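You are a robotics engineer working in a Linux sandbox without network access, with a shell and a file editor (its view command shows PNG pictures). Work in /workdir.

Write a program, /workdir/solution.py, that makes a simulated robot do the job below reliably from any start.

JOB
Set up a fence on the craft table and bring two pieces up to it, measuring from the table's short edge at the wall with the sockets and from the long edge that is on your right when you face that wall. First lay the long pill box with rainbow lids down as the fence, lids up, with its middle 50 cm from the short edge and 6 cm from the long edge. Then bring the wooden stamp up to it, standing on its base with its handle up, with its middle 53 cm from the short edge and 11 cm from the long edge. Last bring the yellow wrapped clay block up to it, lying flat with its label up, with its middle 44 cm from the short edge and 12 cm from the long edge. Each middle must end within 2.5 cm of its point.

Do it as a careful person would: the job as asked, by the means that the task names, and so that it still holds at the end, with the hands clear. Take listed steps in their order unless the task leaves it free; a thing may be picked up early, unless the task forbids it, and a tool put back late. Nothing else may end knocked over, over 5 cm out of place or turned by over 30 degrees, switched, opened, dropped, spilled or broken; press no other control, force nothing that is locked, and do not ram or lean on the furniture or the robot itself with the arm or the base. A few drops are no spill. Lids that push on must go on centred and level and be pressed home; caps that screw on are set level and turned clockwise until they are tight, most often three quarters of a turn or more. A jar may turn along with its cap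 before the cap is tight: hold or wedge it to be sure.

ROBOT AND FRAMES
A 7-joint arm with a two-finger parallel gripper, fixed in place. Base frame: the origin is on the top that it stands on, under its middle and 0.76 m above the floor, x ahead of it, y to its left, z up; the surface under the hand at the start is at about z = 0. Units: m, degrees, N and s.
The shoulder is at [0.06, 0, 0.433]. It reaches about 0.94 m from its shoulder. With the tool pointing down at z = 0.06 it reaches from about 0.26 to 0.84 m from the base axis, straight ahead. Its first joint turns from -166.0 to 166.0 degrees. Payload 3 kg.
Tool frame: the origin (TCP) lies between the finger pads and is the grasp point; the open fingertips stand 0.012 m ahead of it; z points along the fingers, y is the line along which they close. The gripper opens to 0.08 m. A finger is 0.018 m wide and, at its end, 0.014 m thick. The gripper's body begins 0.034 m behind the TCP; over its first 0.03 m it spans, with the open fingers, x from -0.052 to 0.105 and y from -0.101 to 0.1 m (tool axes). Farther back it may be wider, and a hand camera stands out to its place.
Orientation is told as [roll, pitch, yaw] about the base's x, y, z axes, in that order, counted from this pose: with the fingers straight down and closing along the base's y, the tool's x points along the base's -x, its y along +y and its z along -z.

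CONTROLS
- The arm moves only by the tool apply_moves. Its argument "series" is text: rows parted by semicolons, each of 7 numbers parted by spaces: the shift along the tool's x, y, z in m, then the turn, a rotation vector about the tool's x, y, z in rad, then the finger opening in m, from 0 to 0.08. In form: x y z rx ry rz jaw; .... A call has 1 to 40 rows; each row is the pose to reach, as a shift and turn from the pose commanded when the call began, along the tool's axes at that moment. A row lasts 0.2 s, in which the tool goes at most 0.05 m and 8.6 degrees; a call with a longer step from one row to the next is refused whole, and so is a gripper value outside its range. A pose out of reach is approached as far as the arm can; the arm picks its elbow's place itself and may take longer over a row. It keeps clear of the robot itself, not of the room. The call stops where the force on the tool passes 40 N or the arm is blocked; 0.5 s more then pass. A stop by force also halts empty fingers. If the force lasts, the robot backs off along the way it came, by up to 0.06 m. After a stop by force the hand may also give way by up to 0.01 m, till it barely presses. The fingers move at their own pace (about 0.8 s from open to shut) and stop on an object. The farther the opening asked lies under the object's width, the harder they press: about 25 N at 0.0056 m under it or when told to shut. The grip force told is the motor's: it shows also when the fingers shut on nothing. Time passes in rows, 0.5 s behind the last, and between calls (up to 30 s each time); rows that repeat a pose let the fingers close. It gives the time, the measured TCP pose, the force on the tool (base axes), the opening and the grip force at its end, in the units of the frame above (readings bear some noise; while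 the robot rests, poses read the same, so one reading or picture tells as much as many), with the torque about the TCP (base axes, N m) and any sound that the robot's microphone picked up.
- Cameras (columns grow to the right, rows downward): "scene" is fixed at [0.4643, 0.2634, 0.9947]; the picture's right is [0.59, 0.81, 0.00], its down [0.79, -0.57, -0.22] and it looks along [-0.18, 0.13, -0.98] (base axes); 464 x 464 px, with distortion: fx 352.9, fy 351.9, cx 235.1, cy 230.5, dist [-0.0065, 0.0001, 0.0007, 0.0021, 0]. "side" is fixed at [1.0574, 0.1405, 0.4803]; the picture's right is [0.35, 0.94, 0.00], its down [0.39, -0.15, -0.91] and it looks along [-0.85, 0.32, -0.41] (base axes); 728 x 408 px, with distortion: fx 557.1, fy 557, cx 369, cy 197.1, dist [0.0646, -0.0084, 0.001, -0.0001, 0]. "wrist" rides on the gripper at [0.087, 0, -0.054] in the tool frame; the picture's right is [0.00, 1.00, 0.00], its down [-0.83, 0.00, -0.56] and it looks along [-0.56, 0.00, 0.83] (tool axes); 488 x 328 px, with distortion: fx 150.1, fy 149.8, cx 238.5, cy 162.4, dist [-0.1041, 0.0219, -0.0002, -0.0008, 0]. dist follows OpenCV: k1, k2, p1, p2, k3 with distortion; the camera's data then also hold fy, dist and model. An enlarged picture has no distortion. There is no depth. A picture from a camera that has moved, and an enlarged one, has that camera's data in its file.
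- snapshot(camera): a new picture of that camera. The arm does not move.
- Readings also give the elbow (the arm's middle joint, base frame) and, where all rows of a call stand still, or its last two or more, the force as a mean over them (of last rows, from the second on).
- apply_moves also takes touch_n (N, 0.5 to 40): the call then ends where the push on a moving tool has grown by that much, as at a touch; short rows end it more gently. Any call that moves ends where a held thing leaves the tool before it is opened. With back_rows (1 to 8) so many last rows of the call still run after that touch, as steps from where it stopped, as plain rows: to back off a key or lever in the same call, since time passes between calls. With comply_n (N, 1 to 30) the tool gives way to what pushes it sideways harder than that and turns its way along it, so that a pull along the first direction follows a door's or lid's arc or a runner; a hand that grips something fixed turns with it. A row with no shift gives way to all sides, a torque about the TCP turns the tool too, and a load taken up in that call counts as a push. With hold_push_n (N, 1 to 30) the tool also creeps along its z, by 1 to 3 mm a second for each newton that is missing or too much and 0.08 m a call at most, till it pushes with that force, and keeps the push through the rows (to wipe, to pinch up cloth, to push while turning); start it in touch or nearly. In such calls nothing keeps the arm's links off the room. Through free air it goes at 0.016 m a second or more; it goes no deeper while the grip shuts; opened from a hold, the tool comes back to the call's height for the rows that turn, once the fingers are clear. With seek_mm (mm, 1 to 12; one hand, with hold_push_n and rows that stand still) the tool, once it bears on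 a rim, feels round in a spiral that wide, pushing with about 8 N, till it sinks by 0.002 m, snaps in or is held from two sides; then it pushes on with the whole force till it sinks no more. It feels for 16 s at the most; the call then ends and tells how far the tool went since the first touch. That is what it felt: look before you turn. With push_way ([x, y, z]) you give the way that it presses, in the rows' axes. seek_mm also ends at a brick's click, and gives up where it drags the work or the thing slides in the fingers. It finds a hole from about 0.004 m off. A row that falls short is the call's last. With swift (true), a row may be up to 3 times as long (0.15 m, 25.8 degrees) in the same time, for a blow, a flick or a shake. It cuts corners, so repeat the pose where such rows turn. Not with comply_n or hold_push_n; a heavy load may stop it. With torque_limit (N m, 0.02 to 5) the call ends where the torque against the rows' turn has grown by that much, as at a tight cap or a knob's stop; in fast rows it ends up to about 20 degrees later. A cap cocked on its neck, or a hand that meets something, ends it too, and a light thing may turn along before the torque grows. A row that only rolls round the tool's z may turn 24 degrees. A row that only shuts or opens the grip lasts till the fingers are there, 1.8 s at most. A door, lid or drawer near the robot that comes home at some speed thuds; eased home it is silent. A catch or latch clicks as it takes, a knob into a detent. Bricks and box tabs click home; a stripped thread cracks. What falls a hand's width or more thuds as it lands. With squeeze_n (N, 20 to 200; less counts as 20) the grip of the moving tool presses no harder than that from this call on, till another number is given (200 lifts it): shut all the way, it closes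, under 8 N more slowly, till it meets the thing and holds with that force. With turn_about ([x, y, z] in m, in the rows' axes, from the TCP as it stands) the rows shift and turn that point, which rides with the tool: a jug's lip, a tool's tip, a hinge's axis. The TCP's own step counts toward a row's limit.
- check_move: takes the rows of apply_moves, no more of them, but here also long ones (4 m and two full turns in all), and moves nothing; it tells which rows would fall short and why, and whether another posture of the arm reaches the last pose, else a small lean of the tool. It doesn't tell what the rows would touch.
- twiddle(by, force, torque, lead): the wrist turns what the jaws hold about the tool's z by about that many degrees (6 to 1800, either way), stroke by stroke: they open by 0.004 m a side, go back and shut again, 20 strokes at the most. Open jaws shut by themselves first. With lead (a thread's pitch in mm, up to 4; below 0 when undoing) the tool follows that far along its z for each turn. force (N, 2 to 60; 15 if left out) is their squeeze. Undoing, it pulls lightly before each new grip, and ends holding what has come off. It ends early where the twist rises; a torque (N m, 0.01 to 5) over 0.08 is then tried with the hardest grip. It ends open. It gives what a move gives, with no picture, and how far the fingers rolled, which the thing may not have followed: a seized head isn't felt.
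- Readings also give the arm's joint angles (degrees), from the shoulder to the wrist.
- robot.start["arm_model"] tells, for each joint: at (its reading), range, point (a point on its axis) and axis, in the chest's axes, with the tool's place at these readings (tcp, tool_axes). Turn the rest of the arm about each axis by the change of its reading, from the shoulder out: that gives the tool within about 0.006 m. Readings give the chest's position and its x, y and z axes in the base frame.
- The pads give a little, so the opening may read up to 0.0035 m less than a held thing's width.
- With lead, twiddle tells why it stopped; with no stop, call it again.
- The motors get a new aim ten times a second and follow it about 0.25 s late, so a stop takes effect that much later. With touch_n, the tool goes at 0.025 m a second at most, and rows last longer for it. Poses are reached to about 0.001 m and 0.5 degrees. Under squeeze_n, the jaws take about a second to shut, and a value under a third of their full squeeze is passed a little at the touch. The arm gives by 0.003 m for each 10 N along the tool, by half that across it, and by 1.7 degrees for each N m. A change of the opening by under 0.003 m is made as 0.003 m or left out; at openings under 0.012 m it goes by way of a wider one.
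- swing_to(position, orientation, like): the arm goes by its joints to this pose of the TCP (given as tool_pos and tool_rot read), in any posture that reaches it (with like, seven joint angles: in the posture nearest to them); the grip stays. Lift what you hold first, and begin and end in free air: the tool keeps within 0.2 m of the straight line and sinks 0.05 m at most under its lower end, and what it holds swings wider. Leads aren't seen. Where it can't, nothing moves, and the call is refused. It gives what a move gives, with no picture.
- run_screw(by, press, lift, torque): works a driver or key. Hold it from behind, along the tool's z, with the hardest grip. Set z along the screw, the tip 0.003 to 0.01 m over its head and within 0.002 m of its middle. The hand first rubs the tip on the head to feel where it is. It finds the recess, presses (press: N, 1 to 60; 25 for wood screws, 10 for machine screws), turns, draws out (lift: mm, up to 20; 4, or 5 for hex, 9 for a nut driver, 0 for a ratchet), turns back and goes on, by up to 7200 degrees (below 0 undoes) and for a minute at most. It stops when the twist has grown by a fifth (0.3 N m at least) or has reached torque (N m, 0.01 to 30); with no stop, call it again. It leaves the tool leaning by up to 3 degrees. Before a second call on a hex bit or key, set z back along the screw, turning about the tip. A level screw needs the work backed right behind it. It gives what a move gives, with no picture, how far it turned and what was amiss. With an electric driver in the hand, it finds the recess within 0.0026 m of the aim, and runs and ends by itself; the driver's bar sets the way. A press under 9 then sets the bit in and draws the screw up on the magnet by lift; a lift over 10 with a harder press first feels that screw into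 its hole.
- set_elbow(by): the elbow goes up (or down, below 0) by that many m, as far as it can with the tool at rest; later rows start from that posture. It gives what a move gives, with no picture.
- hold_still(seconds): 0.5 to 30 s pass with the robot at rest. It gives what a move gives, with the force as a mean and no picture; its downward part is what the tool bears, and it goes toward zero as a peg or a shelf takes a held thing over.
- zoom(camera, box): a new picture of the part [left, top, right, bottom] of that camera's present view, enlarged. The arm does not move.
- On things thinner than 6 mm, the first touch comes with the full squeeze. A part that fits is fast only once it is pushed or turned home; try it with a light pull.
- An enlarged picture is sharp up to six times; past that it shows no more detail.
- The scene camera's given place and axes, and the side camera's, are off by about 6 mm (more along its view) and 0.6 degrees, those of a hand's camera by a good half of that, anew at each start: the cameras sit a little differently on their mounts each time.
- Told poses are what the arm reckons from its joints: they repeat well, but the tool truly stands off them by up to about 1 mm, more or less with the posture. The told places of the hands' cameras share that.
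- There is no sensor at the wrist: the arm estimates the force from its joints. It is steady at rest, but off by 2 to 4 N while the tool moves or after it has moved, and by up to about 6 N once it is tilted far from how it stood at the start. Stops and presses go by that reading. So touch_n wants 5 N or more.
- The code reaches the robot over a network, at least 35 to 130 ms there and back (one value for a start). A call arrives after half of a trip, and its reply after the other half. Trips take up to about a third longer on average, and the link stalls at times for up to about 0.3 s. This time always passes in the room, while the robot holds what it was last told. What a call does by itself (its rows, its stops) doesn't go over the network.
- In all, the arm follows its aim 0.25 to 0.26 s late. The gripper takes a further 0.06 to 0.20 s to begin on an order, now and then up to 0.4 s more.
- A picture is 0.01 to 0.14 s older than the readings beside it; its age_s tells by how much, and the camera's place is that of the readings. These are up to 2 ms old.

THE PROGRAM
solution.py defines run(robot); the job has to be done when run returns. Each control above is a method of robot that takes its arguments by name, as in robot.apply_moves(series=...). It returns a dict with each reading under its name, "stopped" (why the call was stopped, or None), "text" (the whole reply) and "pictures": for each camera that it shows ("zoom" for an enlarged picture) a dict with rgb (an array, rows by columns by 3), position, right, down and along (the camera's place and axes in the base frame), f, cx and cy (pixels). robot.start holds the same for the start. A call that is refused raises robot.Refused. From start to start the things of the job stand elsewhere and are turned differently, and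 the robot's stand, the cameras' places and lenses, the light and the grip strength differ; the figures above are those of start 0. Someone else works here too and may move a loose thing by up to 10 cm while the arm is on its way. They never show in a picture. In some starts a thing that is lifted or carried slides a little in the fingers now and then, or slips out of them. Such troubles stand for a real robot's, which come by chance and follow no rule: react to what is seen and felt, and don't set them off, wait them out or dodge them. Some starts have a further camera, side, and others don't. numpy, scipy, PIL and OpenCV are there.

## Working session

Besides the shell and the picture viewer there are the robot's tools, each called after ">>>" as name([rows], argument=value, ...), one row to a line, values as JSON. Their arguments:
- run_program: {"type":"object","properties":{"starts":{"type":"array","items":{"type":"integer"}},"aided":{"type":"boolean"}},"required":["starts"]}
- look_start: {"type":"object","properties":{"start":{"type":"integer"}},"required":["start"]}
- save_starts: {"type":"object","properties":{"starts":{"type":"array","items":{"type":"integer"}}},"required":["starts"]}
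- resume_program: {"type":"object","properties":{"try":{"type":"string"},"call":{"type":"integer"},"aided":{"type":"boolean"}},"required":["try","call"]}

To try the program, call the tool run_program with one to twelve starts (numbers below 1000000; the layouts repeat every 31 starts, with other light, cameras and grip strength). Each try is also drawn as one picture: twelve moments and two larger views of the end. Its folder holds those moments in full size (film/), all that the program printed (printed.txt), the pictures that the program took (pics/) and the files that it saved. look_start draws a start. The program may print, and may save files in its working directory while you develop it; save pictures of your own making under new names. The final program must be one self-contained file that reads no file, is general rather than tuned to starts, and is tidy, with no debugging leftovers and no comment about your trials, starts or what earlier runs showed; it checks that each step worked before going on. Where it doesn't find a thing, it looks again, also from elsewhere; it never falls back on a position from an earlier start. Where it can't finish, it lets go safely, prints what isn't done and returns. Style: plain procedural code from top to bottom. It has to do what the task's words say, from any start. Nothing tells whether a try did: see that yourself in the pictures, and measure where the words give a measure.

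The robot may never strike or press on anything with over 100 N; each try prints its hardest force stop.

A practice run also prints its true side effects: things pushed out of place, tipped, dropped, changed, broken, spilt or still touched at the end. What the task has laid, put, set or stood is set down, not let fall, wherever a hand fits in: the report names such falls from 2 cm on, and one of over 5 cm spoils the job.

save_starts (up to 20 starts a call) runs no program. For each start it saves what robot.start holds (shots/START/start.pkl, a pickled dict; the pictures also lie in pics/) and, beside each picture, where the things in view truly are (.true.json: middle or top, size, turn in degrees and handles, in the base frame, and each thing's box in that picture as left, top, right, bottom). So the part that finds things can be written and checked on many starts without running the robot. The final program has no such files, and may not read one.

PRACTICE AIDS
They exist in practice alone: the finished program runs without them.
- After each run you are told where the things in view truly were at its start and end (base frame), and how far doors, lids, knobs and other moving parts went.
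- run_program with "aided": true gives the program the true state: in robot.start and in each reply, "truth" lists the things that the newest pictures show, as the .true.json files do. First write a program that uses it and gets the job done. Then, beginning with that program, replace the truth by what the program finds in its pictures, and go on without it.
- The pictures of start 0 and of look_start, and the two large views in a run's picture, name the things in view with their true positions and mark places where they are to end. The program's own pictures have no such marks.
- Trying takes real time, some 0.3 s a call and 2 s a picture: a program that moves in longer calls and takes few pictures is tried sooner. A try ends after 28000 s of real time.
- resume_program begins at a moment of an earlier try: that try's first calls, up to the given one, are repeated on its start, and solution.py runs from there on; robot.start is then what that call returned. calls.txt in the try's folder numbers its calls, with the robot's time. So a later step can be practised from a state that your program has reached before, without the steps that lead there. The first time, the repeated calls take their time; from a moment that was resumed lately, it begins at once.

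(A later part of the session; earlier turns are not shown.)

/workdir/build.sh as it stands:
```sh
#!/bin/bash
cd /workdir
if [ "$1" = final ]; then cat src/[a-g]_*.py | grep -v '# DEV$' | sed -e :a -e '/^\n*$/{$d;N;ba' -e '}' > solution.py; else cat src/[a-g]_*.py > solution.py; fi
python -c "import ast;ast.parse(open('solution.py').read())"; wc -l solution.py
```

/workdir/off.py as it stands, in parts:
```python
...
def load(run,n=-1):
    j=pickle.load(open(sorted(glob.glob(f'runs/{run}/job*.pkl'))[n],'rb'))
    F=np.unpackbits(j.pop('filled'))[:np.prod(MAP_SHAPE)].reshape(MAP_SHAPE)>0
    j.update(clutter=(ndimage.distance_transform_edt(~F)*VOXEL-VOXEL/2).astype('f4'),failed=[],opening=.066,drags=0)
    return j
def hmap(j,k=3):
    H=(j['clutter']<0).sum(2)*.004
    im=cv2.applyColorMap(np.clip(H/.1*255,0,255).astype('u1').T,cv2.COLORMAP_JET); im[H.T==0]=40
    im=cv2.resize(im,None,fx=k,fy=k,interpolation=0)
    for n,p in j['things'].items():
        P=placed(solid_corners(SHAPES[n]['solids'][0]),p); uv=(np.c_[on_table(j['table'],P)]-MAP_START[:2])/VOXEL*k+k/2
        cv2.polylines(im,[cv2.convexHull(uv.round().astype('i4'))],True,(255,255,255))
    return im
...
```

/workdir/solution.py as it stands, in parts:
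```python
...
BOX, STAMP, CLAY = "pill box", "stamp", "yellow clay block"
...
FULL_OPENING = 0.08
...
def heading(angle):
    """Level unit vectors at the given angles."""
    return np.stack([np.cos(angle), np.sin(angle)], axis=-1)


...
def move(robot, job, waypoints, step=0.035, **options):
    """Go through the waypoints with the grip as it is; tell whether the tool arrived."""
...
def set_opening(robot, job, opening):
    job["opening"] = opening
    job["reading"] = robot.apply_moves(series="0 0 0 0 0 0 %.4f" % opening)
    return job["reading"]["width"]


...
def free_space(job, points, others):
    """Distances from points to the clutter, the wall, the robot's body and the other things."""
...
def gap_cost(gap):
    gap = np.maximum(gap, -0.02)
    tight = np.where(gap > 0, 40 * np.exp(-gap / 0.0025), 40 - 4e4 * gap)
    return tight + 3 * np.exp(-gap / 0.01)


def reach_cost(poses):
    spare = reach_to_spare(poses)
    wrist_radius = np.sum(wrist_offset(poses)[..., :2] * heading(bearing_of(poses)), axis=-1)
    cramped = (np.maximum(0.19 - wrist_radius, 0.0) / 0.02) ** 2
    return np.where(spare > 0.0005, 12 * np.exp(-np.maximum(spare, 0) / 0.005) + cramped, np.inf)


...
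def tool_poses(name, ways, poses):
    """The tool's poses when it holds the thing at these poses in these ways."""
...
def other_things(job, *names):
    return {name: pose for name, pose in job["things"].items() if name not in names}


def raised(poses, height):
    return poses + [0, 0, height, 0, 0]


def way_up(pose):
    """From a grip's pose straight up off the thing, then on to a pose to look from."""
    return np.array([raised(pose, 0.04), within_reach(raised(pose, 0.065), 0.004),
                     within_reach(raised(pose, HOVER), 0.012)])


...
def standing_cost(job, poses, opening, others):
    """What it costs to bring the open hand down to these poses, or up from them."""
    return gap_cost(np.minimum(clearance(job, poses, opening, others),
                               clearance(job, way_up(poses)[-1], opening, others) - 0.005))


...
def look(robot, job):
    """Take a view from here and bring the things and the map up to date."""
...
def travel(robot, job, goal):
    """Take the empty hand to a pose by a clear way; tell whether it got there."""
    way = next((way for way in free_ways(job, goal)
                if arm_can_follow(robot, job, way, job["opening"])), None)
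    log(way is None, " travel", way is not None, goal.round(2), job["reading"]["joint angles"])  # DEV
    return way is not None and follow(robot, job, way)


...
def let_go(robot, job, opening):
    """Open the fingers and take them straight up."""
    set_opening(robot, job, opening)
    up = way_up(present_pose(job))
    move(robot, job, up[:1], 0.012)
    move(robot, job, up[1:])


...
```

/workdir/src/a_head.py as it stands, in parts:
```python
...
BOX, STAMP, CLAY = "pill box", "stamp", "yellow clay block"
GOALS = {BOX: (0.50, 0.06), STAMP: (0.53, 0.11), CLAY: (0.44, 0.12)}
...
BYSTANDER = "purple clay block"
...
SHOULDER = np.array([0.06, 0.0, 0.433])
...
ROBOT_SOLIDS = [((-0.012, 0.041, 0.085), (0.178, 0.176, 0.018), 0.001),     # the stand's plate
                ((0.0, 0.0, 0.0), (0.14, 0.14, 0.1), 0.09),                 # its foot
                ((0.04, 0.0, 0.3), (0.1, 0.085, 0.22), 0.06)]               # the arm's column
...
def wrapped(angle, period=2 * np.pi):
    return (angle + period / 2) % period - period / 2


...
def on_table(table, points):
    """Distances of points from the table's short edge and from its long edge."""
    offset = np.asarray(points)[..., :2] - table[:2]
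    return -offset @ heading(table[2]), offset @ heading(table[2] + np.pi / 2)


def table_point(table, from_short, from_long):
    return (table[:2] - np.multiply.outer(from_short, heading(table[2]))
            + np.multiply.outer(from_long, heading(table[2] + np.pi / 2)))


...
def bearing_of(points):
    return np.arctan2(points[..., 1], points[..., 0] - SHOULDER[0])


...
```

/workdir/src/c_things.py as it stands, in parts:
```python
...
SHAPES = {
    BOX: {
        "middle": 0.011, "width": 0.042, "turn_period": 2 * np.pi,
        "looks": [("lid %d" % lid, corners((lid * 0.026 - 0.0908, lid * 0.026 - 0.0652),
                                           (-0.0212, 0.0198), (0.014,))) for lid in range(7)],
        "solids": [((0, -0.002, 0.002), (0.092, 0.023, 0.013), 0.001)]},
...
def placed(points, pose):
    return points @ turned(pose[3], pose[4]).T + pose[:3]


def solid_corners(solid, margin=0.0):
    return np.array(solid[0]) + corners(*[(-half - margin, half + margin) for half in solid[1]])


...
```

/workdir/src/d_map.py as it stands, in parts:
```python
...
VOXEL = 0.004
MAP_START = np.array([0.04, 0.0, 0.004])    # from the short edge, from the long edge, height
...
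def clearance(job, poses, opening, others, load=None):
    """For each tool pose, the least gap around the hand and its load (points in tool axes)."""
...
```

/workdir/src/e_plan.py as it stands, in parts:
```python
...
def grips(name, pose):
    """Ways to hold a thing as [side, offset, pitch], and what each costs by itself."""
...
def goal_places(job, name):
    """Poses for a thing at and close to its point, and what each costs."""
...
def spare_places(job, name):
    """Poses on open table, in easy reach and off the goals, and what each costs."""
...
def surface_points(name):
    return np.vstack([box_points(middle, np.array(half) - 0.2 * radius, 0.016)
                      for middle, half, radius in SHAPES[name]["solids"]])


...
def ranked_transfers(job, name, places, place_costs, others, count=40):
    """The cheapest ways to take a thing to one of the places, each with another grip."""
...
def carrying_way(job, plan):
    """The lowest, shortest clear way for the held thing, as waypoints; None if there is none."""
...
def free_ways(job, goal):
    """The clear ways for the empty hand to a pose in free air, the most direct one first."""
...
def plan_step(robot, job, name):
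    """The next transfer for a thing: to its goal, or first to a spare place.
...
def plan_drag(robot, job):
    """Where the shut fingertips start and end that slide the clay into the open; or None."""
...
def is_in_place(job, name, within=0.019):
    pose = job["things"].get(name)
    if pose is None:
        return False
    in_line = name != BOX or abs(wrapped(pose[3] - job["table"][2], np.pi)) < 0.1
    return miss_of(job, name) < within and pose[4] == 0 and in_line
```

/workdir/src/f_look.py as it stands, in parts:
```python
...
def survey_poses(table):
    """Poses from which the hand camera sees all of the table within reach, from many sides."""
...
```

```bash
cd /workdir && cat > knock.py <<'E'


_survey = survey
def survey(robot, job):
    _survey(robot, job)
    p = job["things"][STAMP]
    others = other_things(job, STAMP)
    opts = []
    for side in (0, np.pi):
        for p0, p1 in ((-0.4, 0.6), (0.6, -0.4), (-0.2, 0.75)):
            a = tool_poses(STAMP, np.array([side, 0, p0]), p)
            b = a.copy(); b[4] = p1; b[2] = 0.046
            land = np.c_[p[:2] + np.outer([-0.06, -0.03, 0.0, 0.03, 0.06], heading(a[3])), [0.016] * 5]
            c = (reach_cost(np.array([a, b, raised(a, .02)])).max() + standing_cost(job, np.array([a, b]), 0.07, others).max()
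                 + gap_cost(free_space(job, land, others).min() - 0.025))
            opts.append((c, a, b))
    set_opening(robot, job, 0.07)
    for c, a, b in sorted(opts, key=lambda o: o[0]):
        if c < 60 and travel(robot, job, way_up(a)[-1]):
            move(robot, job, [a], 0.012)
            set_opening(robot, job, 0.0)
            move(robot, job, [raised(a, 0.015), raised(b, 0.02)], 0.01)
            move(robot, job, [raised(b, -0.005)], 0.005, touch_n=5)
            let_go(robot, job, 0.07)
            print("knocked", round(c))
            break
    set_opening(robot, job, FULL_OPENING)
    look(robot, job)
    print(job["things"].get(STAMP))
E
./build.sh; cat knock.py >> solution.py
```

```text
1444 solution.py
```

>>> run_program(starts=[43,36,41])

```text
start 43: the program ran to its end; ended at 251 s after 160 calls; force stops 0; side effects: stamp tipped; rubber stamp was let fall 3 cm into its place; picture: runs/017_start43/film.png
truly, at the start (base frame, m): pill box middle [0.231, 0.434, 0.011], turned 45.0 degrees; craft table top [0.007, 0.346, 0.0], turned 45.0 degrees; rubber stamp middle [0.323, 0.299, 0.039], turned 135.0 degrees; wrapped clay block middle [0.499, 0.623, 0.008], turned 68.0 degrees
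truly, at the end (base frame, m): pill box middle [0.476, 0.374, 0.011], turned 44.0 degrees; craft table top [0.007, 0.346, 0.0], turned 45.0 degrees; rubber stamp middle [0.378, 0.351, 0.016], turned 130.0 degrees; wrapped clay block middle [0.499, 0.623, 0.008], turned 68.0 degrees; monday lid middle [0.42, 0.319, 0.024], turned to -0.0 degrees (shut 0.0, open 125.0); tuesday lid middle [0.439, 0.337, 0.024], turned to -0.0 degrees (shut 0.0, open 125.0); wednesday lid middle [0.458, 0.355, 0.024], turned to -0.0 degrees (shut 0.0, open 125.0); thursday lid middle [0.476, 0.373, 0.024], turned to -0.0 degrees (shut 0.0, open 125.0); friday lid middle [0.495, 0.391, 0.024], turned to -0.0 degrees (shut 0.0, open 125.0); saturday lid middle [0.513, 0.41, 0.024], turned to -0.0 degrees (shut 0.0, open 125.0); sunday lid middle [0.532, 0.428, 0.024], turned to -0.0 degrees (shut 0.0, open 125.0); glass eye middle [0.251, 0.551, 0.006], turned 85.0 degrees; glass eye middle [0.214, 0.521, 0.006], turned 45.0 degrees; glass eye middle [0.194, 0.529, 0.006], turned 125.0 degrees; glass eye middle [0.228, 0.571, 0.006], turned 165.0 degrees; finished eye tray middle [0.202, 0.562, 0.005], turned 45.0 degrees
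truly, parts that move: thursday lid turns from 0 (shut) to 125 (open) degrees: -0 at the start, -0 to 0.1 on the way, -0 at the end; friday lid turns from 0 (shut) to 125 (open) degrees: -0 at the start, -0 to -0 on the way, -0 at the end; wednesday lid turns from 0 (shut) to 125 (open) degrees: -0 at the start, -0 to -0 on the way, -0 at the end; saturday lid turns from 0 (shut) to 125 (open) degrees: -0 at the start, -0 to -0 on the way, -0 at the end; tuesday lid turns from 0 (shut) to 125 (open) degrees: -0 at the start, -0 to -0 on the way, -0 at the end; sunday lid turns from 0 (shut) to 125 (open) degrees: -0 at the start, -0 to -0 on the way, -0 at the end; monday lid turns from 0 (shut) to 125 (open) degrees: -0 at the start, -0 to -0 on the way, -0 at the end; mixer switch turns from -12 (shut) to 12 (open) degrees: -12 at the start, -12 to -12 on the way, -12 at the end
 move short [-0.     0.002  0.008  0.003 -0.696]  [-105.8, -31.9, 163.9, 144.5, 41.2, 13.4, -209.0]
knocked 0
The stamp is no longer where it was.
[0.3750675  0.34799603 0.016      0.69719816 1.57079633]
pill b detour c2 from 0.498 0.057 off0.000 pit0 yaw 180>-180 op 0.074 to 0.480 0.190 lift 0.040 3
pill b detour c3 from 0.498 0.056 off0.000 pit0 yaw -180>-180 op 0.074 to 0.480 0.190 lift 0.040 3
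stamp NO PLAN
stamp NO PLAN
Stopped: no safe way was found to move the stamp.
The pill box is 0.4 cm from its point.
Not done: the stamp is not in its place.
Not done: the yellow clay block is not in its place.

start 36: the program ran to its end; ended at 137 s after 96 calls; force stops 0; side effects: none; picture: runs/017_start36/film.png
truly, at the start (base frame, m): pill box middle [0.396, 0.243, 0.011], turned 45.0 degrees; rubber stamp middle [0.251, 0.368, 0.039], turned 135.0 degrees; wrapped clay block middle [0.332, 0.445, 0.008], turned 78.0 degrees; saturday lid middle [0.433, 0.279, 0.024], turned to -0.0 degrees (shut 0.0, open 125.0); friday lid middle [0.415, 0.261, 0.024], turned to -0.0 degrees (shut 0.0, open 125.0); sunday lid middle [0.452, 0.298, 0.024], turned to -0.0 degrees (shut 0.0, open 125.0); thursday lid middle [0.397, 0.243, 0.024], turned to -0.0 degrees (shut 0.0, open 125.0); wednesday lid middle [0.378, 0.224, 0.024], turned to -0.0 degrees (shut 0.0, open 125.0); tuesday lid middle [0.36, 0.206, 0.024], turned to -0.0 degrees (shut 0.0, open 125.0); monday lid middle [0.342, 0.187, 0.024], turned to -0.0 degrees (shut 0.0, open 125.0); glass eye middle [0.25, 0.486, 0.006], turned 45.0 degrees; glass eye middle [0.286, 0.516, 0.006], turned 85.0 degrees; glass eye middle [0.229, 0.494, 0.006], turned 125.0 degrees; glass eye middle [0.264, 0.536, 0.006], turned 165.0 degrees; finished eye tray middle [0.237, 0.527, 0.005], turned 45.0 degrees; glass eye middle [0.237, 0.544, 0.006], turned -115.0 degrees
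truly, at the end (base frame, m): pill box middle [0.507, 0.334, 0.011], turned 45.0 degrees; rubber stamp middle [0.446, 0.348, 0.039], turned 45.0 degrees; wrapped clay block middle [0.501, 0.424, 0.008], turned 30.0 degrees; tuesday lid middle [0.471, 0.297, 0.024], turned to -0.0 degrees (shut 0.0, open 125.0); wednesday lid middle [0.489, 0.315, 0.024], turned to -0.0 degrees (shut 0.0, open 125.0); monday lid middle [0.453, 0.278, 0.024], turned to -0.0 degrees (shut 0.0, open 125.0); thursday lid middle [0.508, 0.333, 0.024], turned to -0.0 degrees (shut 0.0, open 125.0); friday lid middle [0.526, 0.352, 0.024], turned to -0.0 degrees (shut 0.0, open 125.0); saturday lid middle [0.545, 0.37, 0.024], turned to -0.0 degrees (shut 0.0, open 125.0); sunday lid middle [0.563, 0.389, 0.024], turned to -0.0 degrees (shut 0.0, open 125.0); glass eye middle [0.286, 0.516, 0.006], turned 85.0 degrees; glass eye middle [0.25, 0.486, 0.006], turned 45.0 degrees; glass eye middle [0.229, 0.494, 0.006], turned 125.0 degrees; glass eye middle [0.264, 0.536, 0.006], turned 165.0 degrees; finished eye tray middle [0.237, 0.527, 0.005], turned 45.0 degrees; glass eye middle [0.237, 0.544, 0.006], turned -115.0 degrees
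truly, parts that move: saturday lid turns from 0 (shut) to 125 (open) degrees: -0 at the start, -0 to -0 on the way, -0 at the end; friday lid turns from 0 (shut) to 125 (open) degrees: -0 at the start, -0 to -0 on the way, -0 at the end; sunday lid turns from 0 (shut) to 125 (open) degrees: -0 at the start, -0 to -0 on the way, -0 at the end; thursday lid turns from 0 (shut) to 125 (open) degrees: -0 at the start, -0 to -0 on the way, -0 at the end; wednesday lid turns from 0 (shut) to 125 (open) degrees: -0 at the start, -0 to -0 on the way, -0 at the end; tuesday lid turns from 0 (shut) to 125 (open) degrees: -0 at the start, -0 to -0 on the way, -0 at the end; monday lid turns from 0 (shut) to 125 (open) degrees: -0 at the start, -0 to -0 on the way, -0 at the end; mixer switch turns from -12 (shut) to 12 (open) degrees: -12 at the start, -12 to -12 on the way, -12 at the end
[0.25135134 0.36854712 0.039      0.66219755 0.        ]
The pill box is 0.4 cm from its point.
The stamp is 0.1 cm from its point.
The yellow clay block is 0.4 cm from its point.

start 41: the program ran to its end; ended at 127 s after 82 calls; force stops 0; side effects: stamp tipped; picture: runs/017_start41/film.png
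truly, at the start (base frame, m): pill box middle [0.261, 0.018, 0.011], turned 0.0 degrees; craft table top [0.2, 0.24, 0.0], turned 0.0 degrees; rubber stamp middle [0.698, 0.036, 0.039], turned 90.0 degrees; wrapped clay block middle [0.526, 0.074, 0.008], turned -106.0 degrees; glass eye middle [0.47, 0.217, 0.006], turned 0.0 degrees; glass eye middle [0.461, 0.237, 0.006], turned 80.0 degrees; glass eye middle [0.517, 0.212, 0.006], turned 40.0 degrees; glass eye middle [0.515, 0.243, 0.006], turned 120.0 degrees; finished eye tray middle [0.49, 0.255, 0.005], turned 0.0 degrees; glass eye middle [0.472, 0.272, 0.006], turned 160.0 degrees; glass eye middle [0.502, 0.267, 0.006], turned -160.0 degrees; glass eye middle [0.478, 0.294, 0.006], turned -120.0 degrees; glass eye middle [0.507, 0.3, 0.006], turned -80.0 degrees; sunday lid middle [0.339, 0.017, 0.024], turned to -0.0 degrees (shut 0.0, open 125.0); wrapped clay block middle [0.258, 0.18, 0.008], turned 0.0 degrees; clay offcut middle [0.445, 0.365, 0.002], turned 20.0 degrees
truly, at the end (base frame, m): pill box middle [0.547, -0.075, 0.011], turned -1.0 degrees; craft table top [0.2, 0.24, 0.0], turned 0.0 degrees; rubber stamp middle [0.714, 0.039, 0.016], turned 84.0 degrees; wrapped clay block middle [0.526, 0.074, 0.008], turned -106.0 degrees; wrapped clay block middle [0.935, 0.087, 0.308], turned -86.0 degrees; mixer switch middle [0.817, 0.16, 0.021], turned to -12.0 degrees (shut -12.0, open 12.0); sunday lid middle [0.625, -0.077, 0.024], turned to -0.0 degrees (shut 0.0, open 125.0); mixer cup middle [0.82, 0.225, 0.063], slid to -0.0 (shut 0.0, open 0.004); saturday lid middle [0.599, -0.077, 0.024], turned to -0.0 degrees (shut 0.0, open 125.0); friday lid middle [0.573, -0.076, 0.024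], turned to -0.0 degrees (shut 0.0, open 125.0); polish mixer middle [0.82, 0.212, 0.027], turned 0.0 degrees; thursday lid middle [0.547, -0.076, 0.024], turned to -0.0 degrees (shut 0.0, open 125.0); wednesday lid middle [0.521, -0.076, 0.024], turned to -0.0 degrees (shut 0.0, open 125.0); tuesday lid middle [0.495, -0.076, 0.024], turned to -0.0 degrees (shut 0.0, open 125.0); dial middle [0.63, 0.31, 0.048], turned to 0.0 degrees (shut 0.0, open 355.0); monday lid middle [0.469, -0.075, 0.024], turned to -0.0 degrees (shut 0.0, open 125.0)
truly, parts that move: sunday lid turns from 0 (shut) to 125 (open) degrees: -0 at the start, -0 to -0 on the way, -0 at the end; dial turns from 0 (shut) to 355 (open) degrees: 0 at the start, 0 to 0 on the way, 0 at the end; saturday lid turns from 0 (shut) to 125 (open) degrees: -0 at the start, -0 to -0 on the way, -0 at the end; friday lid turns from 0 (shut) to 125 (open) degrees: -0 at the start, -0 to 0.1 on the way, -0 at the end; thursday lid turns from 0 (shut) to 125 (open) degrees: -0 at the start, -0 to -0 on the way, -0 at the end; wednesday lid turns from 0 (shut) to 125 (open) degrees: -0 at the start, -0 to -0 on the way, -0 at the end; tuesday lid turns from 0 (shut) to 125 (open) degrees: -0 at the start, -0 to -0 on the way, -0 at the end; mixer switch turns from -12 (shut) to 12 (open) degrees: -12 at the start, -12 to -12 on the way, -12 at the end
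knocked 0
The stamp is no longer where it was.
None
stamp NO PLAN
stamp NO PLAN
Stopped: no safe way was found to move the stamp.
The pill box is 0.5 cm from its point.
Not done: the stamp is not in its place.
Not done: the yellow clay block is not in its place.
```

```bash
cd /workdir && cat > p3.py <<'E'
from off import *
for run,n in (('017_start41',-1),('017_start43',-1),('017_start43',1)):
    j=load(run,n); T=j['table']; p=j['things'][STAMP]
    print(run,np.round(on_table(T,p),3),np.degrees(p[3:]-[T[2],0]).round(),'bearing',np.degrees(bearing_of(p)-T[2]).round(),'r',np.linalg.norm(p[:2]-SHOULDER[:2]).round(2))
    others=other_things(j,STAMP)
    ways,c=grips(STAMP,p); picks=tool_poses(STAMP,ways,p[None])
    for w,pk in zip(ways,picks):
        print(np.degrees([w[0],pk[3]-bearing_of(pk),pk[4]]).round(),'z %.3f'%pk[2],'reach %.1f'%reach_cost(pk),[round(float(clearance(j,pk[None],o,oo)[0]),4) for o in (.07,.046) for oo in (others,{STAMP:p})])
    for pl in (goal_places(j,STAMP),spare_places(j,STAMP)):
        for q in ranked_transfers(j,STAMP,*pl,others)[:3]: print('  ',round(q['cost']),np.degrees([q['pick'][4],q['put'][4],q['place'][4]]).round(),np.round(on_table(T,q['place']),2),carrying_way(j,q) is not None)
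E
python p3.py; python - <<'E'
import cv2,numpy as np
a=[cv2.imread(sorted(__import__('glob').glob(f'/workdir/runs/017_start{s}/pics/*zoom.png'))[-k]) for s in (41,43) for k in (1,3)]
cv2.imwrite('/workdir/viz/a.png',np.vstack([np.hstack(a[:2]),np.hstack(a[2:])]))
E
```

```text
017_start41 [0.332 0.169] [172.  90.] bearing 4.0 r 0.66
[  0. 168. -15.] z 0.016 reach 0.0 [-0.005, -0.005, -0.005, -0.005]
[  0. 168.   0.] z 0.016 reach 0.0 [-0.005, -0.005, -0.005, -0.005]
[  0. 168.  15.] z 0.016 reach 0.0 [-0.005, -0.005, -0.005, -0.005]
[  0. 168.  30.] z 0.017 reach 0.0 [-0.005, -0.005, -0.005, -0.005]
[  0. 168.  45.] z 0.017 reach 0.0 [-0.005, -0.005, -0.005, -0.005]
[  0. 168.  55.] z 0.017 reach 0.0 [-0.003, -0.003, -0.003, -0.003]
[  0. 168.  62.] z 0.016 reach 0.0 [-0.0117, -0.0117, -0.0117, -0.0117]
[180. -12. -15.] z 0.016 reach 0.0 [-0.005, -0.005, -0.005, -0.005]
[180. -12.   0.] z 0.016 reach 0.0 [-0.005, -0.005, -0.005, -0.005]
[180. -12.  15.] z 0.016 reach 0.0 [-0.005, -0.005, -0.005, -0.005]
[180. -12.  30.] z 0.017 reach 0.0 [-0.005, -0.005, -0.005, -0.005]
   167 [ 55. -35.   0.] [0.53 0.11] False
   247 [ 45. -45.   0.] [0.53 0.11] False
   519 [ 62. -28.   0.] [0.53 0.11] False
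   167 [ 55. -35.   0.] [0.42 0.28] False
   247 [ 45. -45.   0.] [0.42 0.28] False
   271 [30. 30. 90.] [0.42 0.28] False
017_start43 [0.587 0.107] [-8. 90.] bearing 3.0 r 0.47
[  0. -10. -15.] z 0.016 reach 0.0 [-0.0125, 0.0149, -0.0109, 0.0082]
[  0. -10.   0.] z 0.016 reach 0.0 [-0.013, 0.0155, -0.0119, 0.0082]
[  0. -10.  15.] z 0.016 reach 0.0 [-0.0125, 0.0152, -0.0112, 0.0082]
[  0. -10.  30.] z 0.017 reach 0.0 [-0.0112, 0.0152, -0.0106, 0.0083]
[  0. -10.  45.] z 0.017 reach 0.0 [-0.0108, 0.0094, -0.0108, 0.0081]
[  0. -10.  55.] z 0.017 reach 0.0 [-0.0128, -0.003, -0.0121, -0.003]
[  0. -10.  62.] z 0.016 reach 0.0 [-0.0137, -0.0117, -0.0137, -0.0117]
[180. 170. -15.] z 0.016 reach 0.0 [-0.0125, 0.0152, -0.0112, 0.0082]
[180. 170.   0.] z 0.016 reach 0.0 [-0.013, 0.0155, -0.0119, 0.0082]
[180. 170.  15.] z 0.016 reach 0.0 [-0.0125, 0.0118, -0.0109, 0.0082]
[180. 170.  30.] z 0.017 reach 0.0 [-0.0115, 0.0014, -0.0115, 0.0014]
   481 [ 45. -45.   0.] [0.53 0.11] True
   535 [ 55. -35.   0.] [0.53 0.11] True
   603 [ 62. -28.   0.] [0.53 0.11] True
   481 [ 45. -45.   0.] [0.6  0.19] True
   501 [30. 30. 90.] [0.6  0.19] True
   512 [15. 15. 90.] [0.57 0.22] True
017_start43 [0.587 0.107] [-8. 90.] bearing 3.0 r 0.47
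[  0. -10. -15.] z 0.016 reach 0.0 [-0.0125, 0.0149, -0.0112, 0.0082]
[  0. -10.   0.] z 0.016 reach 0.0 [-0.013, 0.0155, -0.0123, 0.0082]
[  0. -10.  15.] z 0.016 reach 0.0 [-0.0125, 0.0152, -0.0112, 0.0082]
[  0. -10.  30.] z 0.017 reach 0.0 [-0.0112, 0.0152, -0.0109, 0.0083]
[  0. -10.  45.] z 0.017 reach 0.0 [-0.0108, 0.0094, -0.0108, 0.0081]
[  0. -10.  55.] z 0.017 reach 0.0 [-0.0128, -0.003, -0.0125, -0.003]
[  0. -10.  62.] z 0.016 reach 0.0 [-0.0137, -0.0117, -0.0137, -0.0117]
[180. 170. -15.] z 0.016 reach 0.0 [-0.0125, 0.0152, -0.0112, 0.0082]
[180. 170.   0.] z 0.016 reach 0.0 [-0.013, 0.0155, -0.0123, 0.0082]
[180. 170.  15.] z 0.016 reach 0.0 [-0.0125, 0.0118, -0.0112, 0.0082]
[180. 170.  30.] z 0.017 reach 0.0 [-0.0115, 0.0014, -0.0115, 0.0014]
   481 [ 45. -45.   0.] [0.53 0.11] True
   551 [ 55. -35.   0.] [0.53 0.11] True
   603 [ 62. -28.   0.] [0.53 0.11] True
   481 [ 45. -45.   0.] [0.6  0.19] True
   511 [30. 30. 90.] [0.6  0.19] True
   523 [15. 15. 90.] [0.57 0.22] True
```

View /workdir/viz/a.png

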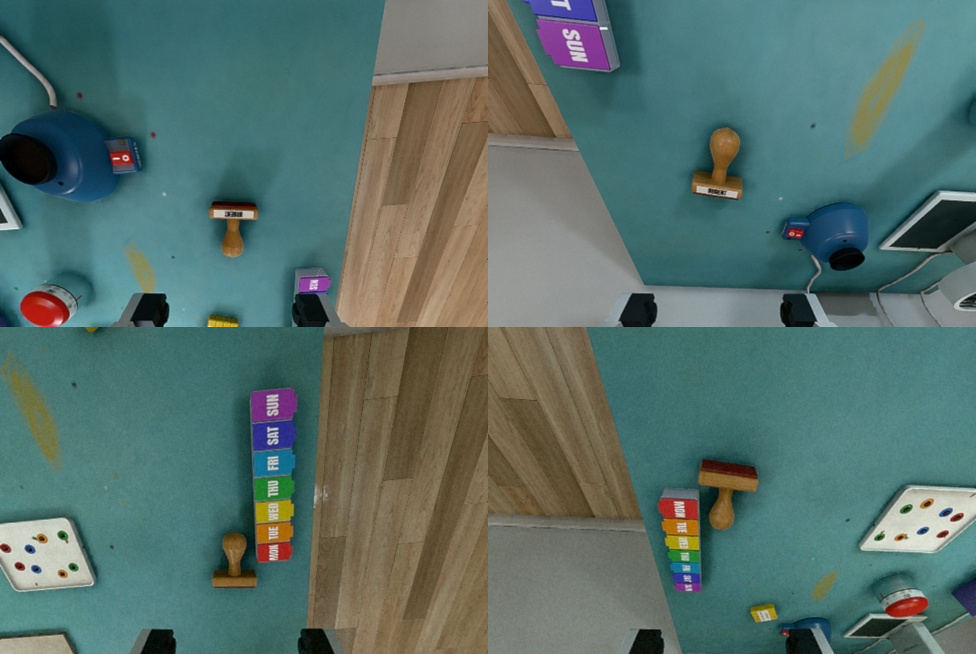

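```bash
cd /workdir && cat > l1.py <<'E'
from off import *
seen={}
for run in sorted(glob.glob('runs/*'))[::-1]:
    run=run[5:]; s=int(run.split('start')[1])
    if s%31 in seen or run[:3] in('016','017') or not glob.glob(f'runs/{run}/job*.pkl'): continue
    j=pickle.load(open(sorted(glob.glob(f'runs/{run}/job*.pkl'))[0],'rb')); T=j['table']
    seen[s%31]='a%4.0f base %.2f %.2f '%(np.degrees(T[2]),*on_table(T,np.zeros(2)))+' '.join('| %s %.2f %.2f %4.0f r%.2f'%(n[:3],*on_table(T,p),np.degrees(wrapped(p[3]-T[2],SHAPES[n]['turn_period'])),np.linalg.norm(p[:2])) for n,p in sorted(j['things'].items()) if n!=BYSTANDER)+' '+run
for s in sorted(seen): print('%2d'%s,seen[s])
E
python l1.py
```

```text
 0 a  45 base 1.30 0.13 | pil 0.95 0.15    0 r0.34 | sta 0.73 0.30   -4 r0.59 | yel 0.56 0.23   11 r0.74 008_start0
 1 a   0 base 1.30 0.13 | pil 0.91 0.21    0 r0.40 | sta 0.64 0.25   -2 r0.67 | yel 0.40 0.35   41 r0.92 013_start1
 2 a   0 base 1.05 0.18 | pil 0.67 0.23   -1 r0.38 | sta 0.62 0.09   -0 r0.43 | yel 0.39 0.31   32 r0.67 007_start2
 3 a  45 base 1.05 0.13 | pil 0.68 0.10    0 r0.37 | sta 0.38 0.16   -1 r0.67 | yel 0.50 0.23  -39 r0.56 014_start3
 4 a  45 base 1.05 0.13 | pil 0.55 0.26    0 r0.52 | sta 0.65 0.06    0 r0.40 | yel 0.33 0.23   -5 r0.73 014_start4
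 5 a  45 base 1.10 0.18 | pil 0.64 0.07   -0 r0.47 | sta 0.66 0.26    1 r0.45 | yel 0.55 0.26   34 r0.56 014_start5
 6 a -45 base 1.05 0.18 | pil 0.52 0.26   -0 r0.53 | sta 0.25 0.10   -1 r0.80 | yel 0.18 0.21   10 r0.87 013_start6
 7 a  -0 base 1.00 0.13 | pil 0.68 0.20    0 r0.33 | sta 0.66 0.27    8 r0.36 | yel 0.49 0.20   -1 r0.52 008_start7
 8 a  -0 base 1.20 0.13 | pil 0.73 0.05   -0 r0.47 | sta 0.79 0.26   -1 r0.43 | yel 0.44 0.21  -30 r0.76 014_start8
 9 a  45 base 1.15 0.18 | pil 0.84 0.07   -0 r0.33 | sta 0.45 0.23   -0 r0.70 | yel 0.69 0.22  -11 r0.46 014_start9
10 a   0 base 1.05 0.13 | pil 0.79 0.15    0 r0.26 | sta 0.35 0.17    1 r0.70 | yel 0.52 0.20  -16 r0.53 008_start10
11 a  45 base 1.10 0.13 | pil 0.82 0.04    0 r0.29 | sta 0.66 0.04    4 r0.44 | yel 0.35 0.33   44 r0.77 014_start11
12 a  45 base 1.10 0.13 | pil 0.63 0.27    0 r0.49 | sta 0.66 0.11    2 r0.44 | yel 0.30 0.22   24 r0.80 015_start12
13 a  45 base 1.05 0.23 | pil 0.68 0.15    0 r0.38 | sta 0.28 0.17   -3 r0.77 | yel 0.41 0.33  -26 r0.64 015_start13
14 a   0 base 1.20 0.13 | pil 0.93 0.25   -0 r0.29 | sta 0.56 0.22   -1 r0.64 | yel 0.31 0.08   -4 r0.88 015_start14
15 a  45 base 1.10 0.18 | pil 0.70 0.18   -0 r0.40 | sta 0.24 0.21   -1 r0.85 | yel 0.32 0.22    6 r0.77 015_start15
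16 a   0 base 1.05 0.18 | pil 0.75 0.24   -0 r0.30 | sta 0.39 0.34  -10 r0.68 | yel 0.27 0.08    1 r0.79 015_start16
17 a  45 base 1.05 0.13 | pil 0.65 0.02    0 r0.41 | sta 0.27 0.23  -12 r0.78 | yel 0.42 0.36  -33 r0.67 015_start17
18 a   0 base 1.15 0.18 | pil 0.88 0.12   -0 r0.28 | sta 0.45 0.21    4 r0.70 | yel 0.38 0.33    3 r0.78 008_start18
19 a  45 base 1.10 0.18 | pil 0.73 0.37   -1 r0.42 | sta 0.75 0.02   -5 r0.38 | yel 0.35 0.11   28 r0.75 008_start19
```

```bash
cd /workdir && nproc && cat > syn.py <<'E'
import os; os.environ['OMP_NUM_THREADS']='1'; os.environ['OPENBLAS_NUM_THREADS']='1'
from off import *
import multiprocessing as mp
def log(*a): pass
import off; off.log=log
RUNS=['013_start1','014_start8','014_start9','015_start15','014_start11','015_start16','015_start13','015_start17','013_start6','008_start7','015_start14','015_start12']
def layout(seed):
    r=np.random.default_rng(seed); j=load(RUNS[seed%len(RUNS)],0); T=j['table']
    j['things']={BYSTANDER:j['things'][BYSTANDER]}; j['detours']=dict.fromkeys(GOALS,0)
    for n in GOALS:
        while True:
            u,v=r.uniform(.15,1.0),r.uniform(.02,.4)
            p=np.r_[table_point(T,u,v),SHAPES[n]['middle'],T[2]+(r.uniform(0,6.28) if n==CLAY else 0),0]
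            rr=np.linalg.norm(p[:2])
            if not .26<rr<(.92 if n==CLAY else .86) or np.hypot(u-GOALS[n][0],v-GOALS[n][1])<.08: continue
            if n==BOX and u<.4 and r.random()<.7: continue
            if free_space(j,placed(surface_points(n),p),j['things']).min()>.008: break
        j['things'][n]=p
    settool(j,survey_poses(T)[-1]); return j
def settool(j,p): j['reading']=dict(j['reading'],tool_pos=list(p[:3]),tool_rot=[0,np.degrees(p[4]),np.degrees(p[3])])
def sim(seed,j=None):
    j=j or layout(seed); T=j['table']; out=[]; worst=0
    desc=' '.join('%s %.2f %.2f r%.2f'%(n[:3],*on_table(T,j['things'][n]),np.linalg.norm(j['things'][n][:2])) for n in GOALS)
    for _ in range(16):
        und=[n for n in GOALS if not is_in_place(j,n)]
        if not und: return seed,True,worst,desc,out
        n=und[0]; p=plan_step(None,j,n)
        if (p is None or p['cost']>30) and n==CLAY and j['drags']<3:
            d=plan_drag(None,j)
            if d is not None:
                j['drags']+=1; j['things'][n]=j['things'][n]+d[1]-d[0]; out.append('drag'); settool(j,way_up(d[1])[-1]); continue
        if p is None: return seed,False,worst,desc,out+['NO '+n[:3]]
        m=p['name']; j['detours'][m]+=not p.get('final'); j['things'][m]=p['place']; worst=max(worst,p['cost'])
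        out.append('%s%s%.0f/%.0f'%(m[:3],'F' if p.get('final') else 'd',p['cost'],1e3*(p['route'][0,2]-p['pick'][2]))); settool(j,way_up(p['put'])[-1])
    return seed,False,worst,desc,out
if __name__=='__main__':
    with mp.Pool(int(sys.argv[3]) if len(sys.argv)>3 else os.cpu_count()) as P: R=P.map(sim,range(int(sys.argv[1]),int(sys.argv[2])),1)
    print('ok',sum(r[1] for r in R),'of',len(R),'cost>30',sum(r[2]>30 for r in R),'drags',sum('drag' in r[4] for r in R),'extra',sum(len(r[4])>3 for r in R))
    for r in R:
        if not r[1] or r[2]>40: print(r[0],r[1],r[3],' '.join(r[4]))
E
time python syn.py 0 48
```

```text
2
ok 47 of 48 cost>30 2 drags 8 extra 14
9 False pil 0.88 0.37 r0.27 sta 0.17 0.19 r0.83 yel 0.56 0.04 r0.45 yeld2/25 pilF83/25 NO sta
25 True pil 0.80 0.37 r0.46 sta 0.45 0.32 r0.77 yel 0.82 0.13 r0.38 pilF128/25 staF3/25 yelF7/25
real	2m19.950s
user	4m16.572s
sys	0m14.501s
```

```bash
cd /workdir && time python syn.py 48 228
```

```text
ok 174 of 180 cost>30 6 drags 6 extra 25
69 False pil 0.64 0.22 r0.37 sta 0.16 0.28 r0.86 yel 0.21 0.03 r0.80 pilF1/25 NO sta
71 False pil 0.37 0.22 r0.74 sta 0.69 0.10 r0.41 yel 0.19 0.22 r0.91 pilF1/25 staF3/25 NO yel
75 True pil 0.79 0.37 r0.36 sta 0.85 0.03 r0.29 yel 0.32 0.15 r0.77 pilF124/40 staF7/25 yelF7/25
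76 True pil 0.89 0.37 r0.32 sta 0.45 0.09 r0.65 yel 0.55 0.20 r0.55 stad3/25 pilF124/100 staF3/25 yelF6/25
92 False pil 0.66 0.05 r0.41 sta 0.45 0.15 r0.60 yel 0.15 0.26 r0.90 pilF2/25 staF3/25 NO yel
100 False pil 0.86 0.25 r0.26 sta 0.40 0.04 r0.71 yel 0.64 0.25 r0.47 stad4/25 NO pil
115 False pil 0.75 0.25 r0.32 sta 0.68 0.18 r0.37 yel 0.33 0.18 r0.72 NO pil
163 False pil 0.22 0.21 r0.83 sta 0.51 0.27 r0.56 yel 0.47 0.21 r0.59 NO pil
196 True pil 0.77 0.37 r0.41 sta 0.24 0.02 r0.86 yel 0.22 0.16 r0.88 pilF124/40 staF6/25 yelF22/25
220 True pil 0.91 0.37 r0.30 sta 0.43 0.31 r0.69 yel 0.29 0.14 r0.81 pilF124/25 staF3/25 yelF7/25
real	7m15.638s
user	13m32.719s
sys	0m47.301s
```

```bash
cd /workdir && cat > syv.py <<'E'
from syn import *
ims=[]
for s in map(int,sys.argv[1:]):
    j=layout(s); im=hmap(j,2); T=j['table']
    for so in ROBOT_SOLIDS[:2]:
        uv=(np.c_[on_table(T,solid_corners(so))]-MAP_START[:2])/VOXEL*2+1
        cv2.polylines(im,[cv2.convexHull(uv.round().astype('i4'))],True,(0,200,0))
    cv2.putText(im,str(s),(5,20),0,.7,(0,255,255),2); ims.append(im)
while len(ims)%2: ims.append(ims[0]*0)
cv2.imwrite('viz/a.png',np.vstack([np.hstack(ims[i:i+2]) for i in range(0,len(ims),2)]))
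E
python syv.py 100 115 163 25 75 76 9 71
```

```text
(no output)
```

View /workdir/viz/a.png

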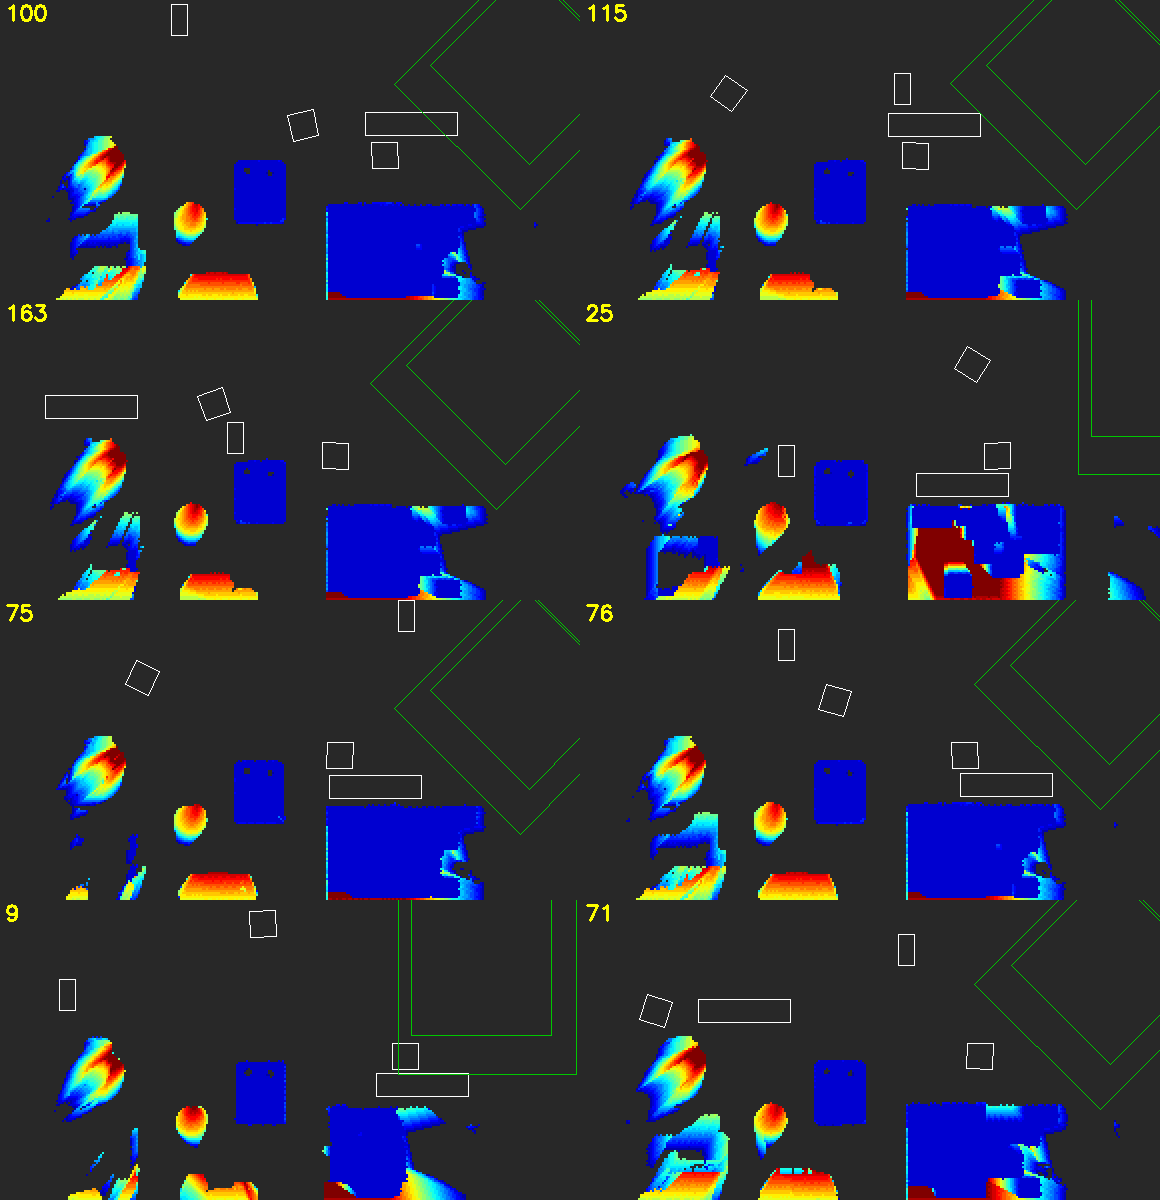

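```bash
cd /workdir && cat > syd.py <<'E'
from syn import *
for s,n in ((115,BOX),(100,BOX),(163,BOX)):
    j=layout(s); T=j['table']; print(s)
    for oo in (other_things(j,n),other_things(j,n,STAMP,CLAY)):
        for q in ranked_transfers(j,n,*goal_places(j,n),oo)[:2]:
            pk=q['pick']
            print('  ',round(q['cost']),q['grip'].round(2),'reach %.1f'%(reach_cost(pk)+reach_cost(raised(pk,.04))),'clear',clearance(j,np.vstack([pk,way_up(pk)]),q['opening'],oo).round(3),len(free_ways(j,way_up(pk)[-1])),carrying_way(j,q) is not None)
    for q in ranked_transfers(j,STAMP,*spare_places(j,STAMP),other_things(j,STAMP))[:1]: print('  st',round(q['cost']),carrying_way(j,q) is not None)
E
python syd.py
```

```text
115
   5 [ 3.14  0.01 -0.26] reach 0.0 clear [0.011 0.009 0.017 0.033] 10 False
   8 [ 0.   -0.01  0.35] reach 0.0 clear [0.008 0.012 0.02  0.033] 10 False
   5 [ 3.14  0.01 -0.26] reach 0.0 clear [0.011 0.009 0.017 0.033] 10 False
   8 [ 0.   -0.01  0.35] reach 0.0 clear [0.008 0.012 0.02  0.033] 10 False
  st 3 True
100
   220 [ 3.14 -0.06  0.  ] reach 0.0 clear [-0.003  0.004  0.011  0.035] 10 True
   226 [ 3.14 -0.07  0.  ] reach 0.0 clear [-0.003  0.013  0.018  0.042] 10 True
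   190 [ 3.14 -0.06  0.  ] reach 0.0 clear [-0.003  0.004  0.011  0.035] 10 False
   192 [ 3.14 -0.07  0.  ] reach 0.0 clear [-0.003  0.013  0.018  0.042] 10 False
  st 4 True
163
   135 [3.14 0.07 0.52] reach 0.0 clear [-0.002 -0.002  0.002  0.028] 10 False
   246 [ 0.   -0.02 -0.14] reach 0.2 clear [-0.005 -0.005 -0.001  0.03 ] 8 False
   135 [3.14 0.07 0.52] reach 0.0 clear [-0.002 -0.002  0.002  0.028] 10 False
   246 [3.14 0.02 0.14] reach 0.2 clear [-0.005 -0.005 -0.001  0.03 ] 6 False
  st 2 True
```

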